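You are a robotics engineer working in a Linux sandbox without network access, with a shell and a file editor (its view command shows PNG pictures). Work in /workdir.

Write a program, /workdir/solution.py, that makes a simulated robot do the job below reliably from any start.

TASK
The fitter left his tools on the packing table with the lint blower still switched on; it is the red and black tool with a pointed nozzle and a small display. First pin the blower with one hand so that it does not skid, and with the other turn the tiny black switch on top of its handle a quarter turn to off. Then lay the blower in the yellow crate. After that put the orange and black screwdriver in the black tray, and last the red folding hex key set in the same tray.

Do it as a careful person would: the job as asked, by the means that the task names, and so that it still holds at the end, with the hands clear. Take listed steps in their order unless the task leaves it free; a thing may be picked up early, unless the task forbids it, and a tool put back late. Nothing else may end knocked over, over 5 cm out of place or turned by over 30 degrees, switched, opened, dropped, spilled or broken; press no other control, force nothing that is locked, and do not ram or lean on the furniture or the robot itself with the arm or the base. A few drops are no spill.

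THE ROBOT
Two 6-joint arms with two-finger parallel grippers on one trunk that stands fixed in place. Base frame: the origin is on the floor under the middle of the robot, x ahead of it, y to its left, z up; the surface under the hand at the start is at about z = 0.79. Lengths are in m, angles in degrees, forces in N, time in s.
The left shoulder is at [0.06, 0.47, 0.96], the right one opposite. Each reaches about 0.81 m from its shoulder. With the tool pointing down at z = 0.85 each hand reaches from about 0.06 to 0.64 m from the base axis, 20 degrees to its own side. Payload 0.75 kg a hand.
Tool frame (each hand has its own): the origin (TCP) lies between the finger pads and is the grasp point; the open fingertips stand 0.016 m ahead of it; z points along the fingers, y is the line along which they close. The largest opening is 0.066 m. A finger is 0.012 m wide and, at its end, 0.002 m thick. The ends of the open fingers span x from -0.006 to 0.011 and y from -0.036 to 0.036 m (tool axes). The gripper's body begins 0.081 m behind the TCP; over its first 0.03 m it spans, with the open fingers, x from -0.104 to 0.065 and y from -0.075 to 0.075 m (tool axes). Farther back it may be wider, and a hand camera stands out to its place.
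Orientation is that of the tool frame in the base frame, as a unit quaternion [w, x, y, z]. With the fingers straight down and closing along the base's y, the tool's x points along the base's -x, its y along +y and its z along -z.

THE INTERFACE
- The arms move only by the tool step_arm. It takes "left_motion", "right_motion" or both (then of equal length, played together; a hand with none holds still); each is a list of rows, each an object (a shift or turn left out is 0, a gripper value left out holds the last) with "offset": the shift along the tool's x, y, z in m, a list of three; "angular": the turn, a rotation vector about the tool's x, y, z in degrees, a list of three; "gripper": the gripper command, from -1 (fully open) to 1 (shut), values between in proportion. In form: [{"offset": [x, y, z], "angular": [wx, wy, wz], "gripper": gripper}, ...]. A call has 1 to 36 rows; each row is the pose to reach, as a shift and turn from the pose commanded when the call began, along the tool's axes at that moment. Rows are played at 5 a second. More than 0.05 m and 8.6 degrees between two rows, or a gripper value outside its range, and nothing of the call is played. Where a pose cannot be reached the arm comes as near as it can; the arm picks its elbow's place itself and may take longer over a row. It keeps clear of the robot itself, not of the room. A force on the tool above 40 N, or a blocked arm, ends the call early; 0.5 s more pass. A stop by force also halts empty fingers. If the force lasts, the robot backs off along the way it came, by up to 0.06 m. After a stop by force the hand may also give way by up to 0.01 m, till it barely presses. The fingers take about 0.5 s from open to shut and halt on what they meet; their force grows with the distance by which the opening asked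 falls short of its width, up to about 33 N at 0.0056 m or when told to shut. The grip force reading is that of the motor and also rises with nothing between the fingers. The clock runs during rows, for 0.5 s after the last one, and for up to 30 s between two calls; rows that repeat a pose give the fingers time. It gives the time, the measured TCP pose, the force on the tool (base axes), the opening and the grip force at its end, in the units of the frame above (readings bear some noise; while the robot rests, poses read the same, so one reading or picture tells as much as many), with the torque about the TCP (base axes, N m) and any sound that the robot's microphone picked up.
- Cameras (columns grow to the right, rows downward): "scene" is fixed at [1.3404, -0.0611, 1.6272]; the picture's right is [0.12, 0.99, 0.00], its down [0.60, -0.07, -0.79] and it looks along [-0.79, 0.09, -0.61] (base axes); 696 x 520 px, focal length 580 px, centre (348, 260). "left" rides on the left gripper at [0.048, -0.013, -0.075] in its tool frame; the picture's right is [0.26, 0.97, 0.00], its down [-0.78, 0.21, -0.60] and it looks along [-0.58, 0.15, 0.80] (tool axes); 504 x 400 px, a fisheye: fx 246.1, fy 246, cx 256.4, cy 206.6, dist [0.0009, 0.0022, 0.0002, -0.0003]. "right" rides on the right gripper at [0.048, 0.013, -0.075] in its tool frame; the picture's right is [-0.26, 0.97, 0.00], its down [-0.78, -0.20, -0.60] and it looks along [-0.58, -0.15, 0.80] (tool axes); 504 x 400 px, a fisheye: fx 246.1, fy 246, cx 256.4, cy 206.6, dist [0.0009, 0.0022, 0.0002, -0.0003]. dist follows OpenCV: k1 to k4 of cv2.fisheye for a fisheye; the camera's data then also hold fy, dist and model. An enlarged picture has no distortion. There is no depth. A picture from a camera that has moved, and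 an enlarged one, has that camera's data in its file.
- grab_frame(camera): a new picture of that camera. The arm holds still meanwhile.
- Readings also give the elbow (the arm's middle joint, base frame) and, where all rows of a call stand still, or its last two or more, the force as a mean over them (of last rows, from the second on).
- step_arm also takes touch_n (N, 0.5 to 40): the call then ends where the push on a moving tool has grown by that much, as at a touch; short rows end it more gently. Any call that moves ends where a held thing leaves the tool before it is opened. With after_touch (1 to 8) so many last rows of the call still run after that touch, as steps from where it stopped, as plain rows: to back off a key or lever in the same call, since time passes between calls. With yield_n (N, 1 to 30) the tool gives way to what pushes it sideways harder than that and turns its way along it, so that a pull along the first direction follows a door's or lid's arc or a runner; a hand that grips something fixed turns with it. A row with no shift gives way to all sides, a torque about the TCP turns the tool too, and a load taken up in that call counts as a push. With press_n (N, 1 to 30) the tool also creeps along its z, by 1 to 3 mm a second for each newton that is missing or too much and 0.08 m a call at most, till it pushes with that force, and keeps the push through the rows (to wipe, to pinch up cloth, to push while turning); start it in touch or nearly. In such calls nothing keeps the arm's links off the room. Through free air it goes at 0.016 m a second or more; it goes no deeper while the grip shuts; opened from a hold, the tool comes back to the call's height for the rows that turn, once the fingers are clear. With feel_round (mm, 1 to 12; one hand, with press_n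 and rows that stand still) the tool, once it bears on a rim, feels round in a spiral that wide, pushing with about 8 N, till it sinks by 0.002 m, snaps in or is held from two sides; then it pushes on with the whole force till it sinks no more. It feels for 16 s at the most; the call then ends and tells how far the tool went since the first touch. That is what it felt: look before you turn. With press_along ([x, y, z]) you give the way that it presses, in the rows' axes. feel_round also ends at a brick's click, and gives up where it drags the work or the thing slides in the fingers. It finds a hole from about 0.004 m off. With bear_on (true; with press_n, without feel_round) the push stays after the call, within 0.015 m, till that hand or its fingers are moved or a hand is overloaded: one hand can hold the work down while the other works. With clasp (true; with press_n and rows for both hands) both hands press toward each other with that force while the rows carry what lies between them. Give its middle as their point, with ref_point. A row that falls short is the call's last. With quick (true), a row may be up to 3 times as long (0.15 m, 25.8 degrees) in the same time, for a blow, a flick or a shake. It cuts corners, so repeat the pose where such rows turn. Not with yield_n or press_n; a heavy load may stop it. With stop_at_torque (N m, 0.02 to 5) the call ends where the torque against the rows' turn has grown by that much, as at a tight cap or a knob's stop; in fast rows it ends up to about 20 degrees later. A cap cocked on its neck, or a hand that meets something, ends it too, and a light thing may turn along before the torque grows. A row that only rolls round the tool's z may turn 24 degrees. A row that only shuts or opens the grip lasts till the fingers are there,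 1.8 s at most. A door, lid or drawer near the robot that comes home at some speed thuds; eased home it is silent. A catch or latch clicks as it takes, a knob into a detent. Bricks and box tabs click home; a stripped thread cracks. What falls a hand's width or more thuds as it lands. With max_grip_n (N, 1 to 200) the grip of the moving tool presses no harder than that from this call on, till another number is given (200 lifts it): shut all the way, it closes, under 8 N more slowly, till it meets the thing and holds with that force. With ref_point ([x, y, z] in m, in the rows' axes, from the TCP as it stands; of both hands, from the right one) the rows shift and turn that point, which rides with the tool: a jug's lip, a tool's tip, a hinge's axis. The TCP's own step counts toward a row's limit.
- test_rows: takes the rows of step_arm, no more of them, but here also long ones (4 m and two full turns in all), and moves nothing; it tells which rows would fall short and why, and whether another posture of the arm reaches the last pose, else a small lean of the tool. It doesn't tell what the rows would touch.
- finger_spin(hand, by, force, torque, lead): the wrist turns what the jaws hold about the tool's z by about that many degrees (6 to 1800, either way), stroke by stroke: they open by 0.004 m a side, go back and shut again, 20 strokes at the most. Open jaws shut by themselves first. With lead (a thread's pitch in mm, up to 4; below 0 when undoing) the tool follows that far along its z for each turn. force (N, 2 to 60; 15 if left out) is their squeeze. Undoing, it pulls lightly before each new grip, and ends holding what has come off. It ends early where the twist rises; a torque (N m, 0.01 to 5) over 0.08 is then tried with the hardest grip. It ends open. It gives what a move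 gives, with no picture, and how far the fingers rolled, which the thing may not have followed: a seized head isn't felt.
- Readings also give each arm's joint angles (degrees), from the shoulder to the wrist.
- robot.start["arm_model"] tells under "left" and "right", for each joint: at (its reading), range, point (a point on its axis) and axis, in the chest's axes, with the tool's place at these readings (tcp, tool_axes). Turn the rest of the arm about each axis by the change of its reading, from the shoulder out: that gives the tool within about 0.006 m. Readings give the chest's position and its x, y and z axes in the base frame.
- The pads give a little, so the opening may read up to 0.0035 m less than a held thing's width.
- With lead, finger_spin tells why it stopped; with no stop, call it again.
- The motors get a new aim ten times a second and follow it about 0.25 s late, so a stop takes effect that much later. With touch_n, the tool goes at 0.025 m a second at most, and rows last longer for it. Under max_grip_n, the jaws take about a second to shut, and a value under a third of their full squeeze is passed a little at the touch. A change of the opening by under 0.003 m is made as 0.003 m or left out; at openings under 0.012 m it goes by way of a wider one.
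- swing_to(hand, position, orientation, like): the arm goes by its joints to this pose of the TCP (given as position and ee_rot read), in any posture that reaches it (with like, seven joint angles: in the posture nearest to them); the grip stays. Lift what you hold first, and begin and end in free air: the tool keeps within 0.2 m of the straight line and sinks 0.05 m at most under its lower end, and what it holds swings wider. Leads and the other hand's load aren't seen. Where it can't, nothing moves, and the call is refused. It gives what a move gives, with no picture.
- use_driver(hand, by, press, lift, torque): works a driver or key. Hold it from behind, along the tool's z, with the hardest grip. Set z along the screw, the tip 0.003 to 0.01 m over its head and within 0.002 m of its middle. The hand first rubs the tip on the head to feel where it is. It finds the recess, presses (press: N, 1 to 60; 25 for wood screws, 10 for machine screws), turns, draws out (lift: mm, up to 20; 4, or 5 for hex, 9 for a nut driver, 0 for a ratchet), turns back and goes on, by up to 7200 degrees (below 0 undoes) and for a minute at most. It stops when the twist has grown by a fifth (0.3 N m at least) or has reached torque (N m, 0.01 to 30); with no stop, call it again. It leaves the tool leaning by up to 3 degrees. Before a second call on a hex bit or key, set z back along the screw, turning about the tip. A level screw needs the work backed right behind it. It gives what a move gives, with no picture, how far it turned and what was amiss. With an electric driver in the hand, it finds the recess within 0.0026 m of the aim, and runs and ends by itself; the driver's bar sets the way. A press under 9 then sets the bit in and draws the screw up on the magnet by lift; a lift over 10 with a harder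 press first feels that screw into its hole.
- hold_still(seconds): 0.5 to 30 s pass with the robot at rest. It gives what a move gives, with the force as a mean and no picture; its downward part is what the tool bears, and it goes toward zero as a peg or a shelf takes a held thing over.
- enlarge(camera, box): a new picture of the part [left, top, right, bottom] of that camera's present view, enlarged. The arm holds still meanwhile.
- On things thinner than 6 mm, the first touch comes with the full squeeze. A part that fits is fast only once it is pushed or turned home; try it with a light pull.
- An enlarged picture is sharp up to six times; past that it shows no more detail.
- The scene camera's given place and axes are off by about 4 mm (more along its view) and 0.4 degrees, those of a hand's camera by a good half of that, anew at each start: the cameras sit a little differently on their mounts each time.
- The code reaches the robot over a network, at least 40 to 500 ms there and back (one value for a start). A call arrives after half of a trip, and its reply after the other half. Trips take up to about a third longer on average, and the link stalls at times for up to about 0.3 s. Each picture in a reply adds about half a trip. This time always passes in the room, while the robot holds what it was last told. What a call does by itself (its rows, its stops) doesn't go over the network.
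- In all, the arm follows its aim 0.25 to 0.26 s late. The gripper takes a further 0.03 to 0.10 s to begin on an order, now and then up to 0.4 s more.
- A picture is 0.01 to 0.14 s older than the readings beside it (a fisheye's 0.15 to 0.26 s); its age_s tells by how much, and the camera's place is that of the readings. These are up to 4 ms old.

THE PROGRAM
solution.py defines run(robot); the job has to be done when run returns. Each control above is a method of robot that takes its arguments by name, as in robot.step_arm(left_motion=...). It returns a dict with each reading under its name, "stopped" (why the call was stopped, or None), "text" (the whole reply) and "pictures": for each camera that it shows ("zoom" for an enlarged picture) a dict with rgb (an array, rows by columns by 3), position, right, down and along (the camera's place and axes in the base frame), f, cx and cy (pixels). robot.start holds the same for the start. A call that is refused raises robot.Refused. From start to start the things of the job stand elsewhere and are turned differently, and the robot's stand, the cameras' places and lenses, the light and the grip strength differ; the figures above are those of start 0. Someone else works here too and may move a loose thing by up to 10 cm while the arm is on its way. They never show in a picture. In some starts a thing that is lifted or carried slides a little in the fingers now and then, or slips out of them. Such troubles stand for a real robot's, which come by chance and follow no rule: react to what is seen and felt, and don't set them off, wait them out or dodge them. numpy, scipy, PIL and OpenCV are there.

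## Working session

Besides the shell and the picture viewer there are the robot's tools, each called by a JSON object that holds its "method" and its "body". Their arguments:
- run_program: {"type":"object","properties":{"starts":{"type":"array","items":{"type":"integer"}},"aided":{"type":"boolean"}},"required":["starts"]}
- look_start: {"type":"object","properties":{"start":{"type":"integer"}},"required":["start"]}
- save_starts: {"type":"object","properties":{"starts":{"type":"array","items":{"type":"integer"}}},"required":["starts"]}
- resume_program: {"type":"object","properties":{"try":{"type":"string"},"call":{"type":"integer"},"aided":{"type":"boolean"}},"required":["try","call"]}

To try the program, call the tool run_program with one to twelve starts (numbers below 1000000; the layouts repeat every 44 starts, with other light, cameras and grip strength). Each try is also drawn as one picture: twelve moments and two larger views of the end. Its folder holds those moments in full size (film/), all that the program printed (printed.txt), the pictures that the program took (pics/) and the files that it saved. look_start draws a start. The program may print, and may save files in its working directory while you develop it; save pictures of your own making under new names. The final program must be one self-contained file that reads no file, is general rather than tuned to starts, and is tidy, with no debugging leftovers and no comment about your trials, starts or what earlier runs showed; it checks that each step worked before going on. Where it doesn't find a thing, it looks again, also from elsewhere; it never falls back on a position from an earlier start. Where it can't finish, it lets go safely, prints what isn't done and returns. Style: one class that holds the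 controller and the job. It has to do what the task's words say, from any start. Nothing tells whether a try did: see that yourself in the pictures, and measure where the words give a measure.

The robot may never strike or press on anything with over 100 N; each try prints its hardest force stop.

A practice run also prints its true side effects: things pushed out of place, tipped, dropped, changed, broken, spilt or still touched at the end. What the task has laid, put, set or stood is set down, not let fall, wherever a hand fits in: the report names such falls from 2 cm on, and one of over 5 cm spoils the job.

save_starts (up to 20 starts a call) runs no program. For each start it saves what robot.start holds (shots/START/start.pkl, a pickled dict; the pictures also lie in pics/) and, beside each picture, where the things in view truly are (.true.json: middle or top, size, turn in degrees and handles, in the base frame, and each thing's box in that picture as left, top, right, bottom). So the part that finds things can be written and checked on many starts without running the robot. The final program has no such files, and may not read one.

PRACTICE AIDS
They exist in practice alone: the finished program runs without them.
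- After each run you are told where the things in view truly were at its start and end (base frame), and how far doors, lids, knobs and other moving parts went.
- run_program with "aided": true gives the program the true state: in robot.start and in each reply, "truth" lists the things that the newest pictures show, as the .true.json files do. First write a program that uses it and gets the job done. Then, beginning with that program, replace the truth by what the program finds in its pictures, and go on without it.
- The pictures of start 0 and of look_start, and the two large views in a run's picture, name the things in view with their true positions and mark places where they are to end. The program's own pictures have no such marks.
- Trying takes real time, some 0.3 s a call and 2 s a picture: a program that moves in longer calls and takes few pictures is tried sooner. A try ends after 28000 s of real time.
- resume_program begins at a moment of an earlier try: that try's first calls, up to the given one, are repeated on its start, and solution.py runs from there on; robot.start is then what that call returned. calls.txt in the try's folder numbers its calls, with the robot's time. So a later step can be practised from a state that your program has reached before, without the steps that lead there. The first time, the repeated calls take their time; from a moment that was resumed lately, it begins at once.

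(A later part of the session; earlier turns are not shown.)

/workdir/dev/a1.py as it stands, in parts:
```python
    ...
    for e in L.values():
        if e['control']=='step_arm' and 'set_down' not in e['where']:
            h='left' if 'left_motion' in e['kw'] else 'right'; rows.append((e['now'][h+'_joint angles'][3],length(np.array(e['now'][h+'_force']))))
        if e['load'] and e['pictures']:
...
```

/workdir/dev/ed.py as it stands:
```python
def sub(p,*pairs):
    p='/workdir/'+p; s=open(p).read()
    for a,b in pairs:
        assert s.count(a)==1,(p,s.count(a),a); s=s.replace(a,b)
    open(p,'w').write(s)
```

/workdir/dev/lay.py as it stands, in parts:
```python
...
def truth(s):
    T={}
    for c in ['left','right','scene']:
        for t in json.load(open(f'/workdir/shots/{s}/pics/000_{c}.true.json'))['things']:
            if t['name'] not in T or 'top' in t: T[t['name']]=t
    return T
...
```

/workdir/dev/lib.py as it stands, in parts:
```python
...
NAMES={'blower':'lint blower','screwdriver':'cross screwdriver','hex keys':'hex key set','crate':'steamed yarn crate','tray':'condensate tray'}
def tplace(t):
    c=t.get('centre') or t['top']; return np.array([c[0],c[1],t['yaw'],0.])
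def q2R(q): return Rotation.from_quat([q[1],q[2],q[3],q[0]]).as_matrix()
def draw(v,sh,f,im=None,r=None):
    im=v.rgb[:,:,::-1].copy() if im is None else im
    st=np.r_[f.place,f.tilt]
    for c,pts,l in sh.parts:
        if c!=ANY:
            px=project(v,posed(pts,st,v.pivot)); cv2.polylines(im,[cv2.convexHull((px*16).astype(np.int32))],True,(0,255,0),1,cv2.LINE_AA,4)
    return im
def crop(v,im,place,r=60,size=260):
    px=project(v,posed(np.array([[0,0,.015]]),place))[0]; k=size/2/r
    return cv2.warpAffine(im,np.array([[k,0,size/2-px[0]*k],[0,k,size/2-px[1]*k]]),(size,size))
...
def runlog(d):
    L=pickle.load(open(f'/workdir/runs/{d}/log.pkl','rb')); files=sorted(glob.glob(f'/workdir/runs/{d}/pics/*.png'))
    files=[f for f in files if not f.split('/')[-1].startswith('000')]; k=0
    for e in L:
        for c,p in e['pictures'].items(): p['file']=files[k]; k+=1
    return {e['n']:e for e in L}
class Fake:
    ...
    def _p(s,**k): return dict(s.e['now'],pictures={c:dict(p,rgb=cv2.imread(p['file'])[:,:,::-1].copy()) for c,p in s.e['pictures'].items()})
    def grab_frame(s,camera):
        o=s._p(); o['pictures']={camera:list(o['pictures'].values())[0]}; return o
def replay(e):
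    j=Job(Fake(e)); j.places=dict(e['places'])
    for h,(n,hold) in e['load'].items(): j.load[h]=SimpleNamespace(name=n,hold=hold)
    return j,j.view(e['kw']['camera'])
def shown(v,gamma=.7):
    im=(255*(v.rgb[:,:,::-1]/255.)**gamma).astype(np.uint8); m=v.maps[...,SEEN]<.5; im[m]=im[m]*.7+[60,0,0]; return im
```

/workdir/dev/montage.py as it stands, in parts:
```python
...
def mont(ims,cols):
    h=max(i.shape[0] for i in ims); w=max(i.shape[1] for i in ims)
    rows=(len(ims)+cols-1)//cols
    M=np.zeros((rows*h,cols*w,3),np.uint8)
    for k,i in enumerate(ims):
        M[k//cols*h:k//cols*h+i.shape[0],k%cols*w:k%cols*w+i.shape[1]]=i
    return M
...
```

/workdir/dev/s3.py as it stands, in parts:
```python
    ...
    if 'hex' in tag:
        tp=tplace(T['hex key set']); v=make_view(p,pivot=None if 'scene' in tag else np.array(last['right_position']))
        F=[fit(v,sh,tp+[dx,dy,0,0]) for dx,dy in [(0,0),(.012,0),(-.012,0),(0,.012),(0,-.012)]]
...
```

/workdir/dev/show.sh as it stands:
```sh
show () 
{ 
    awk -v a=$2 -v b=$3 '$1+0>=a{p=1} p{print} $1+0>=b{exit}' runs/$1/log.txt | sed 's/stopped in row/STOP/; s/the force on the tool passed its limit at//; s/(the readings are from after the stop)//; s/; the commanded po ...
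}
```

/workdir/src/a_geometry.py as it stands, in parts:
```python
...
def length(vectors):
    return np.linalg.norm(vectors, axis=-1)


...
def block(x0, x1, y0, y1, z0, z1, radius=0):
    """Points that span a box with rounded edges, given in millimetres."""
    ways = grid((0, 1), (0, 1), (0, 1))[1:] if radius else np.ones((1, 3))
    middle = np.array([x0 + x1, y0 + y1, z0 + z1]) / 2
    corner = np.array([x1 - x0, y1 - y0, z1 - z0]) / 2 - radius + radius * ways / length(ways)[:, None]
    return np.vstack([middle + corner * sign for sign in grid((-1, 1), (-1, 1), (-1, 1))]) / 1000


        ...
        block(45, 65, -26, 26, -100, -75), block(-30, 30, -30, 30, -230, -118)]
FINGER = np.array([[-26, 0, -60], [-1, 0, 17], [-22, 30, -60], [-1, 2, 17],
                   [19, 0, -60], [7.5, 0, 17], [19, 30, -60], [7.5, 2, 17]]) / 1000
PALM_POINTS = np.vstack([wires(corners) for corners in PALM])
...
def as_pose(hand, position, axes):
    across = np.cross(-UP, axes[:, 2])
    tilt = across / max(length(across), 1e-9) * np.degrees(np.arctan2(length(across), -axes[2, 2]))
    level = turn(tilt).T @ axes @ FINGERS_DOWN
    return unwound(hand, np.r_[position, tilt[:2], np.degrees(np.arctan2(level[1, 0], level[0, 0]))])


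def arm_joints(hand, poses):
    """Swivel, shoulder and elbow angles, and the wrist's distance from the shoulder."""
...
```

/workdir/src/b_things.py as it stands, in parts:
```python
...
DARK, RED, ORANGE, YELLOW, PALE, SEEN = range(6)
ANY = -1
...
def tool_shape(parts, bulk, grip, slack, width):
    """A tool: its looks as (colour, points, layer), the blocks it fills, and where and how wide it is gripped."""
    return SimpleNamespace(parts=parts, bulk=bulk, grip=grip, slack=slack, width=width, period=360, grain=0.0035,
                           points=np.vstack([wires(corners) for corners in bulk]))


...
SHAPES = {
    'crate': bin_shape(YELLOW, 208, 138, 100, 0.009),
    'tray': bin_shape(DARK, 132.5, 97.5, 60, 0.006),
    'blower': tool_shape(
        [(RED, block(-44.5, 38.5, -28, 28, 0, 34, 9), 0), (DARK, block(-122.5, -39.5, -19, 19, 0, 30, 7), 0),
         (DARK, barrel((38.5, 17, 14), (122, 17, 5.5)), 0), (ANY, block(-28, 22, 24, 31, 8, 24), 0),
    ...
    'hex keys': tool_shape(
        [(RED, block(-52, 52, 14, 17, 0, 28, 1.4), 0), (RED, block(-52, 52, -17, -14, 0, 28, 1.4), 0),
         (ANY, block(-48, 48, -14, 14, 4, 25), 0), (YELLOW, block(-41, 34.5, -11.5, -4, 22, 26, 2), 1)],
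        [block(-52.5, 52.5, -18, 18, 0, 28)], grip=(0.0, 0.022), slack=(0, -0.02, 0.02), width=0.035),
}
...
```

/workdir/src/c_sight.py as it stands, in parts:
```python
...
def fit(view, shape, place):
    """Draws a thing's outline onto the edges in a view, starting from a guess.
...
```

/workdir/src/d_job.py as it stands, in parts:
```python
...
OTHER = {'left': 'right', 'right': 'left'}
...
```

View /workdir/runs/009_start10/film.png

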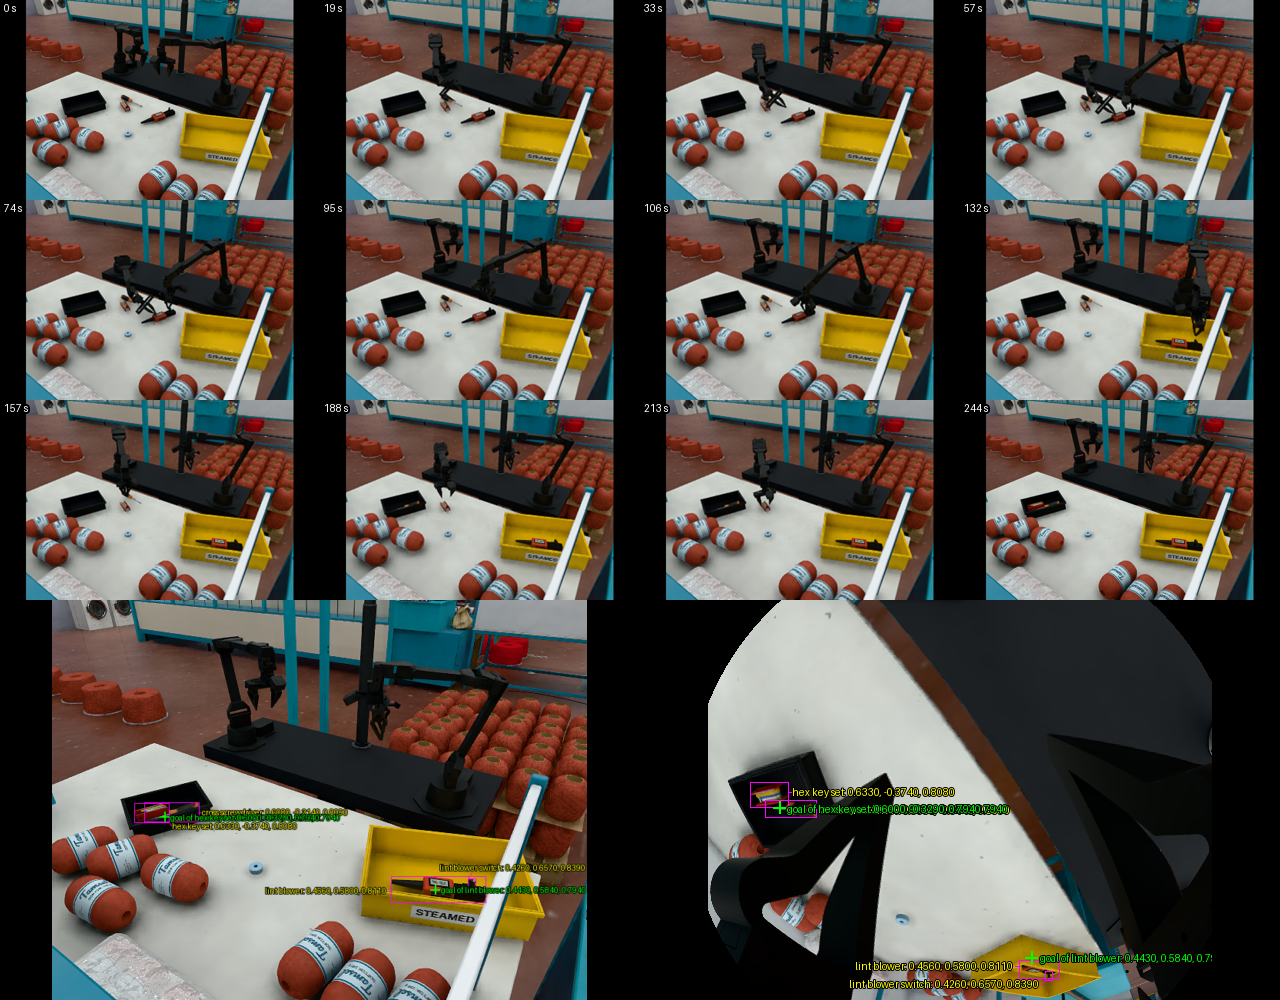

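```bash
cd /workdir && . dev/show.sh; show 009_start10 36 200 | cut -c1-150; cat dev/s8.py
```

```text
36 t80.7 switch_off/rise/move R 8 [448 150 884][65 0 45] F[14 15 -8] Tz-0.31 w0.0/17  err[0.8 -2.5 -24.2]
37 t81.9 switch_off/swing R 0 [446 148 874][64 1 45] F[-16 -16 5] Tz-0.26 w0.0/17 
38 t84.6 switch_off/park/rise/move R 8 [446 148 951][64 1 45] F[-2 -0 -8] Tz-0.25 w0.0/17  err[0.2 -0.1 1.3]
39 t88.4 switch_off/park/travel/move R 14 [148 -239 1074][-5 2 70] F[1 2 -8] Tz0.07 w65.9/0  err[-1.7 1.4 -6.4]
   plan_transfer left blower 0.0 [-60 0 24][0 0 0]
40 t94.6 stow/pick/approach/travel/move L 25 [370 199 938][0 0 -25] F[-10 7 -0] Tz0.06 w62.1/0  err[-0.7 1.1 -1.2]
   recognise #41 blower [419.1 171.2 333.9 -1.7] tilt[-1.0 -0.3] m0.95 v1.00 err[-3.9 -4.8 0.9]
42 t97.8 stow/pick/approach/move L 7 [364 199 877][-1 -0 -26] F[2 -2 7] Tz-0.10 w62.1/0  err[-0.9 0.4 -1.4]
   recognise #43 blower [418.4 172.6 334.0 -1.3] tilt[-0.9 -0.7] m0.96 v1.00 err[-4.6 -3.4 1.0]
   recognise #45 blower [418.4 172.6 334.0 -1.3] tilt[-0.9 -0.7] m0.96 v1.00 err[-4.6 -3.4 1.0]
46 t104.2 stow/pick/settle/move L 10 [364 198 814][-1 -1 -26] F[3 -1 6] Tz0.03 w62.1/0  err[-0.9 -1.2 1.4]
47 t106.3 stow/pick/set_fingers L 2 [363 198 812][-1 -1 -26] F[0 1 3] Tz-0.04 w37.9/22 
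48 t108.7 stow/pick/rise/move L 7 [362 200 842][-0 -0 -26] F[-1 1 -15] Tz-0.06 w37.8/22  err[-1.3 1.5 -5.0]
50 t115.5 stow/travel/move L 24 [432 658 945][-1 -0 -69] F[-15 -8 -8] Tz0.00 w37.8/22  err[-0.0 1.2 -4.8]
   recognise #51 crate [444.4 581.4 113.1 -2.3] tilt[0.5 -1.8] m0.89 v0.30 err[1.4 -2.6 1.1]
52 t119.6 stow/travel/move L 6 [432 643 944][-1 -0 -67] F[17 10 -4] Tz-0.08 w37.8/21  err[-0.1 0.9 -2.7]
   recognise #53 crate [444.0 581.2 113.1 -2.5] tilt[0.5 -1.8] m0.86 v0.29 err[1.0 -2.8 1.1]
54 t124.8 stow/set_down/move L 12 [432 641 835][-1 -0 -67] F[2 3 2] Tz0.05 w37.8/22  err[0.8 -0.8 -1.8]
55 t127.3 stow/set_down/move L 7 [432 642 816][-1 -1 -67] F[2 1 8] Tz-0.11 w37.8/22  err[0.7 0.3 2.3]
56 t128.8 stow/set_down/set_fingers L 2 [431 641 814][-1 -1 -67] F[3 2 6] Tz0.03 w51.8/0 
57 t132.0 stow/set_down/rise/move L 11 [433 642 919][-1 -1 -67] F[0 -0 -8] Tz0.06 w51.8/0  err[1.4 0.6 4.7]
   plan_transfer right screwdriver 7.3 [-55 0 21][0 0 0]
59 t135.3 stow/park/rise/move L 5 [432 642 952][-1 -2 -67] F[0 1 -9] Tz0.02 w51.8/0  err[-0.3 0.3 2.3]
60 t139.6 stow/park/travel/move L 16 [150 242 1078][4 2 -69] F[-2 7 -7] Tz-0.07 w65.8/0  err[0.2 1.5 -1.6]
61 t142.8 stow/pick/approach/travel/move R 11 [339 -148 909][0 -0 86] F[-10 -10 0] Tz-0.01 w56.0/0  err[-0.6 2.7 -2.6]
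   recognise #62 screwdriver [358.8 -96.7 84.7 5.2] tilt[2.0 -0.1] m0.91 v1.00 err[-7.2 0.3 -2.3]
63 t146.1 stow/pick/approach/move R 7 [353 -157 854][2 0 85] F[1 3 6] Tz0.03 w56.0/0  err[-0.8 -3.8 -3.1]
   recognise #64 screwdriver [361.0 -96.6 84.4 6.4] tilt[1.6 -1.4] m0.90 v1.00 err[-5.0 0.4 -2.6]
   recognise #66 screwdriver [361.1 -96.7 84.4 6.5] tilt[1.6 -1.3] m0.90 v1.00 err[-4.9 0.3 -2.6]
67 t151.6 stow/pick/settle/move R 7 [354 -154 817][1 -1 84] F[-0 -2 6] Tz-0.04 w56.0/0  err[-1.8 -2.2 -0.9]
68 t153.7 stow/pick/set_fingers R 2 [354 -154 817][1 -1 84] F[-2 -4 5] Tz-0.11 w33.3/22 
69 t156.1 stow/pick/rise/move R 7 [353 -155 848][1 -0 84] F[0 -2 -10] Tz0.00 w33.3/22  err[-1.7 -1.4 -4.8]
71 t161.8 stow/travel/move R 19 [515 -329 906][-1 -1 -28] F[-18 -4 -2] Tz0.08 w33.3/22  err[1.0 -1.7 0.7]
   recognise #72 tray [598.6 -327.3 151.7 2.8] tilt[2.9 0.5] m0.92 v0.48 err[-0.4 2.7 -1.3]
73 t165.2 stow/travel/move R 5 [539 -314 907][-1 -1 -28] F[-19 -7 -2] Tz0.07 w33.3/22  err[-1.7 0.3 -0.3]
   recognise #74 tray [598.5 -326.9 152.0 2.9] tilt[3.0 0.5] m0.95 v0.44 err[-0.5 3.1 -1.0]
75 t169.0 stow/set_down/move R 9 [555 -285 838][-0 -1 -28] F[-18 -7 1] Tz0.04 w33.3/22  err[-1.0 0.6 -0.3]
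76 t171.6 stow/set_down/move R 8 [555 -286 818][-1 -1 -28] F[6 1 15] Tz-0.03 w31.8/19  err[-0.8 -0.3 3.6]
77 t173.2 stow/set_down/set_fingers R 2 [554 -285 813][-1 -1 -28] F[-2 -2 4] Tz-0.04 w45.9/0 
78 t176.6 stow/set_down/rise/move R 11 [556 -284 917][-1 -1 -28] F[-0 0 -8] Tz0.01 w45.9/0  err[1.7 1.5 4.0]
   plan_transfer right hex keys 14.6 [0 0 22][0 0 0]
80 t182.4 stow/pick/approach/travel/move R 16 [455 -59 907][0 -0 62] F[-20 -23 -4] Tz-0.02 w58.9/0  err[-0.8 -0.3 -0.6]
   recognise #81 hex keys [435.3 -86.9 61.8 13.6] tilt[-1.6 -0.0] m0.94 v0.94 err[-9.7 5.1 -1.2]
   recognise #83 hex keys [434.1 -89.7 61.9 15.8] tilt[-0.3 -0.4] m0.93 v0.93 err[-10.9 2.3 -1.1]
   recognise #85 hex keys [434.1 -90.2 61.9 16.2] tilt[0.1 -0.4] m0.94 v0.93 err[-10.9 1.8 -1.1]
86 t190.9 stow/pick/approach/move R 7 [434 -92 864][0 -0 62] F[18 18 -2] Tz-0.06 w58.9/0  err[-0.2 -1.3 -0.3]
   recognise #87 hex keys [434.8 -93.6 61.0 14.1] tilt[0.1 -0.0] m0.86 v1.00 err[-10.2 -1.6 -2.0]
   recognise #89 hex keys [434.7 -93.5 61.0 14.0] tilt[-0.0 -0.3] m0.86 v1.00 err[-10.3 -1.5 -2.0]
!! the hex keys lies elsewhere now
   plan_transfer right hex keys 14.6 [0 0 22][0 0 0]
90 t196.9 stow/pick/approach/travel/move R 6 [434 -92 924][-0 -0 61] F[2 3 -7] Tz0.03 w58.9/0  err[-0.6 1.8 1.8]
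   recognise #91 hex keys [431.7 -90.9 61.6 17.4] tilt[-0.2 -0.7] m0.86 v1.00 err[-13.3 1.1 -1.4]
92 t200.2 stow/pick/approach/move R 7 [430 -92 861][-1 0 61] F[4 4 5] Tz0.00 w58.9/0  err[-1.4 -0.8 -4.3]
   recognise #93 hex keys [436.0 -93.6 61.1 12.6] tilt[1.2 1.1] m0.86 v1.00 err[-9.0 -1.6 -1.9]
   recognise #95 hex keys [437.9 -92.7 61.2 11.0] tilt[1.8 2.0] m0.88 v1.00 err[-7.1 -0.7 -1.8]
   recognise #97 hex keys [438.4 -92.5 61.3 10.7] tilt[1.9 2.2] m0.89 v1.00 err[-6.6 -0.5 -1.7]
98 t207.4 stow/pick/approach/move R 4 [438 -94 858][2 2 61] F[-17 -15 -0] Tz-0.03 w58.9/0  err[-2.2 0.0 -0.9]
   recognise #99 hex keys [436.5 -93.5 61.2 13.2] tilt[0.6 -0.3] m0.87 v1.00 err[-8.5 -1.5 -1.8]
   recognise #101 hex keys [436.4 -93.6 61.2 13.3] tilt[0.6 -0.2] m0.87 v1.00 err[-8.6 -1.6 -1.8]
102 t213.1 stow/pick/settle/move R 8 [436 -93 823][0 -0 61] F[4 4 5] Tz-0.01 w58.9/0  err[0.1 0.5 -1.9]
103 t214.7 stow/pick/set_fingers R 2 [437 -93 823][0 -0 61] F[5 2 4] Tz0.02 w35.8/22 
104 t217.1 stow/pick/rise/move R 7 [438 -93 856][-0 0 61] F[0 0 -11] Tz0.00 w35.8/22  err[0.8 0.4 -2.0]
106 t222.6 stow/travel/move R 18 [624 -384 905][-1 -0 -28] F[-22 -2 -3] Tz0.01 w35.8/21  err[-1.2 -5.1 -2.3]
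   recognise #107 tray [601.7 -322.8 152.7 4.5] tilt[1.7 0.4] m0.74 v0.30 err[1.7 6.2 -0.3]
108 t225.4 stow/travel/move R 4 [630 -373 907][0 -1 -27] F[35 5 0] Tz-0.03 w35.8/22  err[0.8 0.8 -1.5]
   recognise #109 tray [600.4 -321.8 152.6 4.3] tilt[1.6 0.7] m0.84 v0.32 err[0.4 7.2 -0.4]
110 t229.3 stow/set_down/move R 9 [624 -372 831][-0 0 -28] F[5 0 4] Tz0.02 w35.8/22  err[-3.6 1.0 -7.3]
111 t231.5 stow/set_down/move R 6 [628 -372 825][0 -1 -27] F[-0 -0 12] Tz-0.02 w35.7/22  err[1.0 1.3 9.3]
112 t233.1 stow/set_down/set_fingers R 2 [627 -373 815][-0 -0 -27] F[5 1 4] Tz-0.04 w48.6/0 
113 t236.3 stow/set_down/rise/move R 11 [628 -375 912][-0 -1 -27] F[-27 -4 -6] Tz-0.01 w48.6/0  err[0.6 -1.3 -3.3]
115 t239.2 park/rise/move R 6 [630 -374 953][0 -5 -27] F[-13 -3 -0] Tz0.03 w48.6/0  err[2.0 0.6 3.3]
116 t243.8 park/travel/move R 18 [150 -241 1080][-4 2 69] F[2 0 -8] Tz-0.02 w65.8/0  err[0.3 -0.9 -0.5]
from lib import *; from montage import *
acc={}
for d in sorted(glob.glob('/workdir/runs/009*')):
    L=runlog(d.split('/')[-1])
    for e in L.values():
        for c,p in e['pictures'].items():
            if c in OTHER and not e['load'] and e['now'][c+'_width']>.0655:
                g=cv2.imread(p['file']).max(2); acc.setdefault(c,[]).append((g<90,e,p))
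ims=[]
for c,A in acc.items():
    m=np.mean([a[0] for a in A],0); e,p=A[0][1:]; v=make_view(dict(p,rgb=np.ones((400,504,3),np.uint8)*200)); P=as_pose(c,e['now'][c+'_position'],q2R(e['now'][c+'_ee_rot']))
    im=cv2.cvtColor((255-200*m).astype(np.uint8),cv2.COLOR_GRAY2BGR)
    for F,col in ((FINGER,(0,0,255)),(np.array(eval(sys.argv[1]))/1000,(0,200,0))):
        for s in (-1,1):
            pts=carried(wires((F+[0,.034,0])*[1,s,1]),P); pts=pts[(pts-v.position)@v.axes[2]>0]
            cv2.polylines(im,[cv2.convexHull(project(v,pts).astype(np.int32))],True,col,1)
    ims.append(im)
cv2.imwrite('m.png',mont(ims,2))
```

```bash
cd /workdir && for d in runs/009*; do echo $d $(grep -h "recognise" $d/log.txt | awk '{n=$3; if(n=="hex"){z=$8}else{z=$7}; sub(/]/,"",z); if(n!=p){printf " %s:",n; p=n}; printf " %s",z}'); done | cut -c1-250; grep -n -A3 "left the tool" runs/009_start6/log.txt | cut -c1-260
cd dev; cat > z1.py <<'E'
from lib import *; from montage import *
ims=[]
for d in ['009_start0','009_start10']:
    L=runlog(d)
    for e in L.values():
        if e['control']=='enlarge' and e['kw']['camera']=='left':
            im=cv2.imread(list(e['pictures'].values())[0]['file']); ims.append(cv2.resize((255*(im/255.)**.55).astype(np.uint8),(300,300)))
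cv2.imwrite('m.png',mont(ims,4))
print({k:v for k,v in e['truth'].items() if 'switch' in k})
E
python z1.py
```

```text
runs/009_start0 blower: 4.2 4.9 5.6 -2.0 -5.5 -5.7 -5.0 -4.9 -4.5 -5.0 -5.0 -5.2 -5.3 -4.7 -3.6 -3.6 crate: -2.1 -2.6 screwdriver: -2.0 -1.6 -1.5 tray: -3.5 -3.9 hex: -1.5 -1.2 -1.1 4.9 2.5 2.0 1.8 3.7 3.8 tray: -1.5 -0.9
runs/009_start1 blower: 5.1 8.6 8.9 2.7 1.7 1.7 0.9 5.6 9.2 9.4 8.0 7.9 1.9 1.6 1.6 1.0 2.3 4.1 4.2
runs/009_start10 blower: 5.6 9.5 12.4 4.1 -1.5 -2.3 -1.2 -1.7 -1.3 -1.3 crate: -2.3 -2.5 screwdriver: 5.2 6.4 6.5 tray: 2.8 2.9 hex: 13.6 15.8 16.2 14.1 14.0 17.4 12.6 11.0 10.7 13.2 13.3 tray: 4.5 4.3
runs/009_start16 blower: -0.6 -0.6 -0.6 -3.1 -3.8 -3.8 -2.3 -4.0 -2.7 -2.6 crate: -4.9 -5.0 -4.9 -5.0 -5.0 -5.0 -5.0 -5.0 screwdriver: -1.1 -1.0 -1.0 tray: -2.4 -2.7 hex: 7.0 6.0 6.0 tray: -3.0 -3.0
runs/009_start2 blower: 9.5 11.1 11.5 3.2 -4.8 -5.4 -5.4 -5.4 -5.3 7.9 11.1 12.0 2.2 -5.0 -5.4 -5.4 -5.4 -5.3 -5.3 5.9 13.6 13.9 5.9 -4.2 -4.6 -4.9 -5.0 -5.1 -5.2 -5.3 -5.8 -5.2 -5.2
runs/009_start23 blower: -4.5 -2.8 -2.3 -2.7 -2.6 -2.5 -0.7 -0.0 -0.1 -0.1
runs/009_start3 blower: 3.2 5.6 6.1 -0.0 -2.0 -2.1 -1.6 -0.9 1.0 1.4 1.2 0.9 0.9
runs/009_start6 blower: -0.9 0.4 0.5 -1.3 -3.0 -3.3 -1.7 -0.9 -0.8 0.5 -0.1 -0.2 -0.2
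58:62 t111.7 stow/pick/rise/move L 7 [324 24 847][-0 1 -88] F[1 -1 1] Tz0.03 w0.0/20 stopped in row 7 (left hand): the held thing left the tool; the commanded pose is now the measured one stopped in row 7 (left hand): the held thing left the tool; the commande
59-!! the blower is not between the fingers
{'lint blower switch': {'name': 'lint blower switch', 'centre': [0.426, 0.657, 0.839], 'handles': [[0.426, 0.657, 0.844]], 'moves': 'turns', 'axis': [0.0, 0.0, -1.0], 'pivot': [0.426, 0.657, 0.824], 'now': 0.0, 'shut_open': [0.0, 90.0]}}
```

View /workdir/dev/m.png

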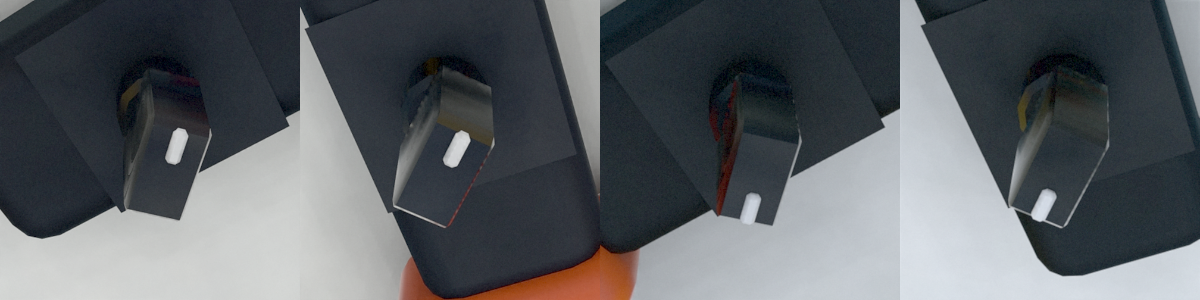

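```bash
cd /workdir/dev; cat > z2.py <<'E'
from lib import *; from montage import *
ims=[]
for d in ['009_start0','009_start10','009_start16']:
    L=runlog(d); k=0
    E=[e for e in L.values() if e['control']=='grab_frame' and e['kw']['camera']=='right' and not e['load'] and 'pick' in e['where'] and length(e['places']['hex keys'][:2]-np.array(e['now']['right_position'][:2]))<.06 and e['places']['screwdriver'][3]!=0 and length(e['places']['screwdriver'][:2]-e['places']['tray'][:2])<.1]
    print(d,E[0]['truth'][NAMES['hex keys']])
    for e in (E[0],E[-1]):
        j,v=replay(e); f=fit(v,SHAPES['hex keys'],e['places']['hex keys']); print(e['n'],f.place,f.tilt,f.match)
        ims.append(crop(v,draw(v,SHAPES['hex keys'],f),f.place,r=105,size=420))
cv2.imwrite('m.png',mont(ims,3))
E
python z2.py
```

```text
009_start0 {'name': 'hex key set', 'centre': [0.599, -0.054, 0.804], 'size': [0.105, 0.036, 0.028], 'yaw': -30.0, 'tilt': 0, 'foot_top_z': [0.79, 0.818]}
95 [  0.603  -0.057 328.906  -0.001] [2.155 1.498] 0.9567416495634653
117 [ 0.413 -0.114  0.779  0.004] [-0.111  1.44 ] 0.8747834251703754
009_start10 {'name': 'hex key set', 'centre': [0.445, -0.092, 0.804], 'size': [0.105, 0.036, 0.028], 'yaw': 63.0, 'tilt': 0, 'foot_top_z': [0.79, 0.818]}
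81 [ 0.446 -0.065 61.897  0.013] [-1.871 -0.3  ] 0.6282471670914768
101 [ 0.436 -0.094 61.154  0.013] [ 0.606 -0.171] 0.8690797171025835
009_start16 {'name': 'hex key set', 'centre': [0.662, -0.169, 0.804], 'size': [0.105, 0.036, 0.028], 'yaw': -177.0, 'tilt': 0, 'foot_top_z': [0.79, 0.818]}
96 [  0.664  -0.172 185.047   0.006] [0.277 0.84 ] 0.8853317489629107
98 [  0.664  -0.172 185.021   0.006] [0.403 0.762] 0.8827532770663647
```

View /workdir/dev/m.png

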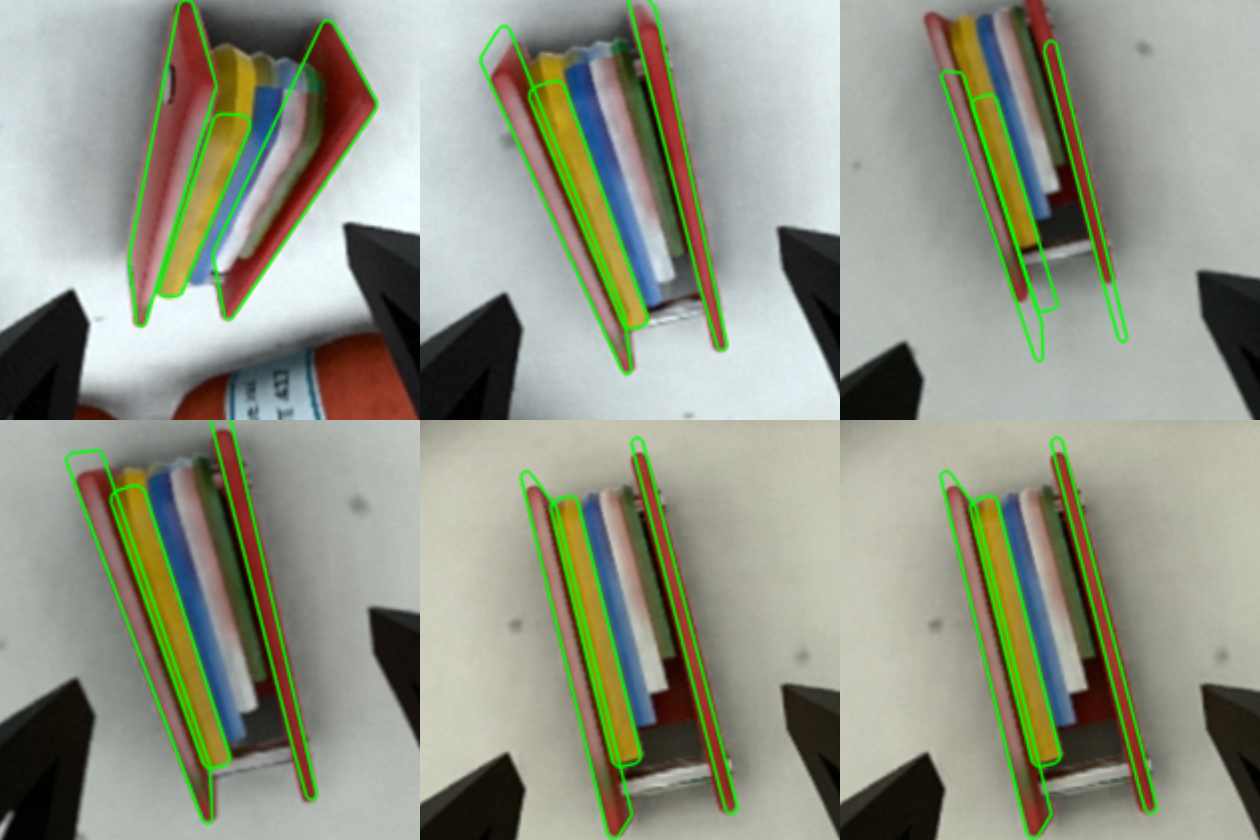

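```bash
cd /workdir/dev; cat s6.py; cat > z3.py <<'E'
from lib import *
V=[]
for d in ['009_start0','009_start10','009_start16']:
    L=runlog(d)
    E=[e for e in L.values() if e['control']=='grab_frame' and e['kw']['camera']=='right' and not e['load'] and 'pick' in e['where'] and length(e['places']['hex keys'][:2]-np.array(e['now']['right_position'][:2]))<.06 and e['places']['screwdriver'][3]!=0 and length(e['places']['screwdriver'][:2]-e['places']['tray'][:2])<.1]
    for e in (E[1],E[-1]):
        j,v=replay(e); p=e['places']['hex keys'].copy(); V.append((v,p,e['places']['tray'][3]))
def mk(y0,y1,h,k0,k1,ky0,ky1,kz):
    return tool_shape([(RED, block(-52.3, 52.3, y0, y1, 0, h, 1.4), 0), (RED, block(-52.3, 52.3, -y1, -y0, 0, h, 1.4), 0),
         (ANY, block(-48, 48, -y0, y0, 4, kz-1), 0), (YELLOW, block(k0, k1, ky0, ky1, kz-4, kz, 2), 1)],[block(-52.5, 52.5, -18, 18, 0, 28)],(0,0),0,0)
def ev(P):
    sh=mk(*P); F=[fit(v,sh,fit(v,sh,np.r_[p[:3],z]).place*[1,1,1,0]+[0,0,0,z]) for v,p,z in V]
    return np.mean([f.match for f in F]),np.array([f.place[3]-z for f,(v,p,z) in zip(F,V)])*1000
for P in [(14,17,28,-41,34.5,-11.5,-4,26),(14.5,17.5,28,-41,34.5,-12,-4.5,26),(15,18,28,-41,34.5,-12.5,-5,26),(14.5,18,28,-41,34.5,-12.5,-4.5,26),(14.5,17.5,28,-44,34.5,-12,-4.5,26),(14.5,17.5,28,-41,37,-12,-4.5,26),(14.5,17.5,28,-41,34.5,-12.5,-4.5,24),(15,18,28,-43,35.5,-13,-5,24),(14.8,17.8,28,-43,35.5,-12.5,-5.5,22)]:
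    m,z=ev(P); print(P,'%.3f'%m,z.round(1))
E
python z3.py
```

```text
from lib import *; from data import *; from montage import *
R={}; ims=[]
def mkview(k,p,tag,last):
    if 'scene' in tag: return make_view(p)
    h=tag.split()[0]; pose=as_pose(h,last[h+'_position'],q2R(last[h+'_ee_rot'])); v=make_view(p,pivot=pose[:3])
    for c in fingers(last[h+'_width']+.002): hide(v,carried(wires(c),pose),5)
    return v
for s,tag,k,p,T,last in pics():
    for n in SHAPES:
        if NAMES[n] in tag and ('scene' in tag or k!='zoom') and (len(sys.argv)<2 or n in sys.argv[1:]):
            sh=SHAPES[n]; tp=tplace(T[NAMES[n]]); v=mkview(k,p,tag,last)
            F=[fit(v,sh,q) for q in [tp]+search(v,sh,tp[:2]-.12,tp[:2]+.12)]
            ok=[abs(wrap(f.place[2]-tp[2],sh.period))<15 and length(f.place[:2]-tp[:2])<.045 for f in F]
            g=max([f for f,o in list(zip(F,ok))[1:] if o],key=lambda f:f.match,default=None); b=max([f.match for f,o in zip(F,ok) if not o and f.visible>.25],default=0)
            R.setdefault((n,'scene' in tag),[]).append((g.match if g else 0,F[0].match,b,(g.match if g else 0)-b))
            if not g or g.match<.7: ims.append(crop(v,draw(v,sh,g or F[0],shown(v)),tp,r=.6*v.rgb.shape[0])); cv2.putText(ims[-1],'%d %.2f %.2f'%(s,g.match if g else 0,b),(5,20),0,.6,(0,0,255),2)
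for k,r in R.items(): r=np.array(r); print(k,len(r),'searched',np.percentile(r[:,0],[0,10,50]),'direct',np.percentile(r[:,1],[0,10,50]),'bad',np.percentile(r[:,2],[50,90,100]),'gap',r[:,3].min().round(2))
if ims: cv2.imwrite('m.png',mont(ims[:18],6))
(14, 17, 28, -41, 34.5, -11.5, -4, 26) 0.901 [ 2.7  7.4 11.1  9.8  7.5  7.5]
(14.5, 17.5, 28, -41, 34.5, -12, -4.5, 26) 0.915 [1.3 4.4 7.3 6.4 4.4 4.4]
(15, 18, 28, -41, 34.5, -12.5, -5, 26) 0.922 [-0.1  1.7  3.5  3.8  1.1  1.1]
(14.5, 18, 28, -41, 34.5, -12.5, -4.5, 26) 0.931 [-0.3  1.8  3.4  3.8  1.3  1.3]
(14.5, 17.5, 28, -44, 34.5, -12, -4.5, 26) 0.925 [1.4 4.3 7.2 6.3 4.3 4.3]
(14.5, 17.5, 28, -41, 37, -12, -4.5, 26) 0.885 [1.1 4.5 7.5 6.5 4.4 4.4]
(14.5, 17.5, 28, -41, 34.5, -12.5, -4.5, 24) 0.892 [-0.1  4.4  6.8  6.4  4.3  4.3]
(15, 18, 28, -43, 35.5, -13, -5, 24) 0.894 [-1.5  1.8  3.4  3.9  1.1  1.1]
(14.8, 17.8, 28, -43, 35.5, -12.5, -5.5, 22) 0.856 [-2.   3.2  4.9  5.1  2.7  2.7]
```

```bash
cd /workdir/dev; python s6.py "hex keys"; python - <<'E'
from ed import *
sub('src/b_things.py',("(RED, block(-52, 52, 14, 17, 0, 28, 1.4), 0), (RED, block(-52, 52, -17, -14, 0, 28, 1.4), 0),","(RED, block(-52.3, 52.3, 14.6, 18, 0, 28, 1.4), 0), (RED, block(-52.3, 52.3, -18, -14.6, 0, 28, 1.4), 0),"),
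("(ANY, block(-48, 48, -14, 14, 4, 25), 0), (YELLOW, block(-41, 34.5, -11.5, -4, 22, 26, 2), 1)","(ANY, block(-48, 48, -14.6, 14.6, 4, 25), 0), (YELLOW, block(-44, 34, -12.5, -4.5, 22, 26, 2), 1)"),("slack=(0, -0.02, 0.02), width=0.035","slack=(0, -0.02, 0.02), width=0.036"))
E
python s6.py "hex keys"; python s8.py "[[-17,2,-60],[0,0,17],[-17,30,-60],[0,2,17],[17,2,-60],[7.5,0,17],[17,30,-60],[7.5,2,17],[-19,10,-82],[-19,38,-82],[24,10,-82],[24,38,-82],[22,30,-50]]" 2>&1 | tail -1; python - <<'E'
from lib import *; from lay import *
A=np.array([np.r_[tplace(truth(s)[NAMES['crate']])[:3],tplace(truth(s)[NAMES['tray']])[:3]] for s in range(44)])
print(A.min(0),A.max(0))
E
```

```text
('hex keys', True) 12 searched [0.648 0.77  0.937] direct [0.032 0.657 0.935] bad [0.307 0.584 0.657] gap 0.14
('hex keys', False) 18 searched [0.669 0.876 0.902] direct [0.663 0.876 0.902] bad [0.237 0.475 0.503] gap 0.37
('hex keys', True) 12 searched [0.622 0.639 0.926] direct [0.054 0.624 0.927] bad [0.296 0.491 0.499] gap 0.14
('hex keys', False) 18 searched [0.728 0.902 0.952] direct [0.706 0.901 0.952] bad [0.218 0.434 0.561] gap 0.39
[   0.381    0.193 -180.       0.405   -0.662 -174.   ] [  0.601   0.584 175.      0.648  -0.137 171.   ]
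```

```bash
cd /workdir/dev; python s8.py "[[-21,3,-76],[-0.5,0,17],[-21,36,-76],[-0.5,2,17],[27,3,-76],[7.5,0,17],[27,40,-76],[7.5,2,17]]"
```

```text
(no output)
```

View /workdir/dev/m.png

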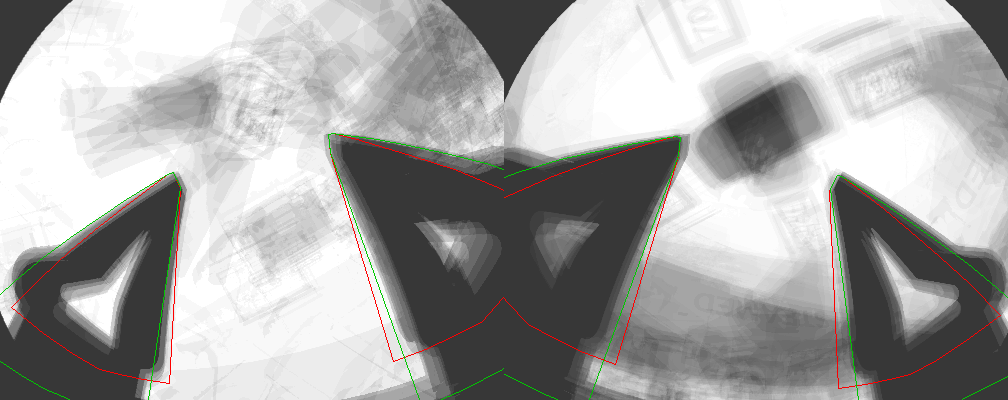

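```bash
cd /workdir/dev; python - <<'E'
from ed import *
sub('src/a_geometry.py',("""FINGER = np.array([[-26, 0, -60], [-1, 0, 17], [-22, 30, -60], [-1, 2, 17],
                   [19, 0, -60], [7.5, 0, 17], [19, 30, -60], [7.5, 2, 17]]) / 1000""","""FINGER = np.array([[-22, 2, -76], [-0.5, 0, 17], [-22, 36, -76], [-0.5, 2, 17],
                   [27, 2, -76], [7.5, 0, 17], [27, 37, -76], [7.5, 2, 17]]) / 1000"""))
E
cat > z4.py <<'E'
from lib import *; from montage import *
k=0
for d in sorted(glob.glob('/workdir/runs/009*')):
    L=runlog(d.split('/')[-1])
    for n,e in L.items():
        if e['now'].get('stopped') and e['control']=='step_arm':
            h='left' if 'left_motion' in e['kw'] else 'right'; o=OTHER[h]
            print(d[-7:],n,h,e['where'][-28:],'span %.3f'%arm_joints(h,as_pose(h,e['now'][h+'_position'],q2R(e['now'][h+'_ee_rot'])))[1],'other moved',(np.array(L[min(n+1,len(L))]['now'][o+'_position'])-L[n-1]['now'][o+'_position'])*1000, e['now']['stopped'][:150] if k<2 else e['now']['stopped'][-110:-60]); k+=1
L=runlog('009_start10'); ims=[]
for n in (49,53,58,70,74,79,105,109,114):
    j,v=replay(L[n]); ims.append(cv2.resize(shown(v),(420,333)))
cv2.imwrite('m.png',mont(ims,3))
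E
python z4.py
```

```text
_start0 100 right /bring_nearer/pick/rise/move span 0.593 other moved [0.2 0.1 0. ] stopped in row 4 (right hand): the force on the tool passed its limit at 40 N (the readings are from after the stop); the commanded pose is now the me
_start1 28 left switch_off span 0.499 other moved [0.  0.1 0. ] stopped in row 6 (left hand): the torque grew by the amount asked; the commanded pose is now the measured one
_start1 39 right switch_off/park/travel/move span 0.592 other moved [-2.7 -2.7 29.3] 0 N (the readings are from after the stop) (hand o
_start1 68 left switch_off span 0.499 other moved [0.1 0.1 0.2] stopped in row 10 (left hand): the torque grew by 
_start1 88 left stow/pick/rise/move span 0.594 other moved [ 0.1 -0.1  0. ] ol passed its limit at 40 N (the readings are from
_start1 90 left stow/travel/move span 0.591 other moved [0. 0. 0.] ol passed its limit at 40 N (the readings are from
_start2 44 right switch_off/park/travel/move span 0.592 other moved [ 0.5 -0.7 24. ] ol passed its limit at 40 N (the readings are from
_start2 85 right switch_off/park/travel/move span 0.591 other moved [ 5.  -2.1 39.2] 0 N (the readings are from after the stop) (hand o
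_start2 116 left switch_off span 0.569 other moved [0.  0.  0.1] stopped in row 10 (left hand): the torque grew by 
_start2 138 left stow/pick/rise/move span 0.593 other moved [-0.1  0.   0. ] ol passed its limit at 40 N (the readings are from
_start2 140 left stow/travel/move span 0.592 other moved [-0.1  0.1  0. ] ol passed its limit at 40 N (the readings are from
start23 30 left switch_off/rise/move span 0.593 other moved [0.3 0.1 0.3] ol passed its limit at 40 N (the readings are from
start23 48 left stow/pick/rise/move span 0.592 other moved [0. 0. 0.] ol passed its limit at 40 N (the readings are from
start23 50 left stow/travel/move span 0.592 other moved [0. 0. 0.] ol passed its limit at 40 N (the readings are from
_start3 59 left stow/travel/move span 0.572 other moved [ 0.2 -0.1  0. ] ol passed its limit at 40 N (the readings are from
_start6 62 left stow/pick/rise/move span 0.526 other moved [0. 0. 0.] stopped in row 7 (left hand): the held thi
```

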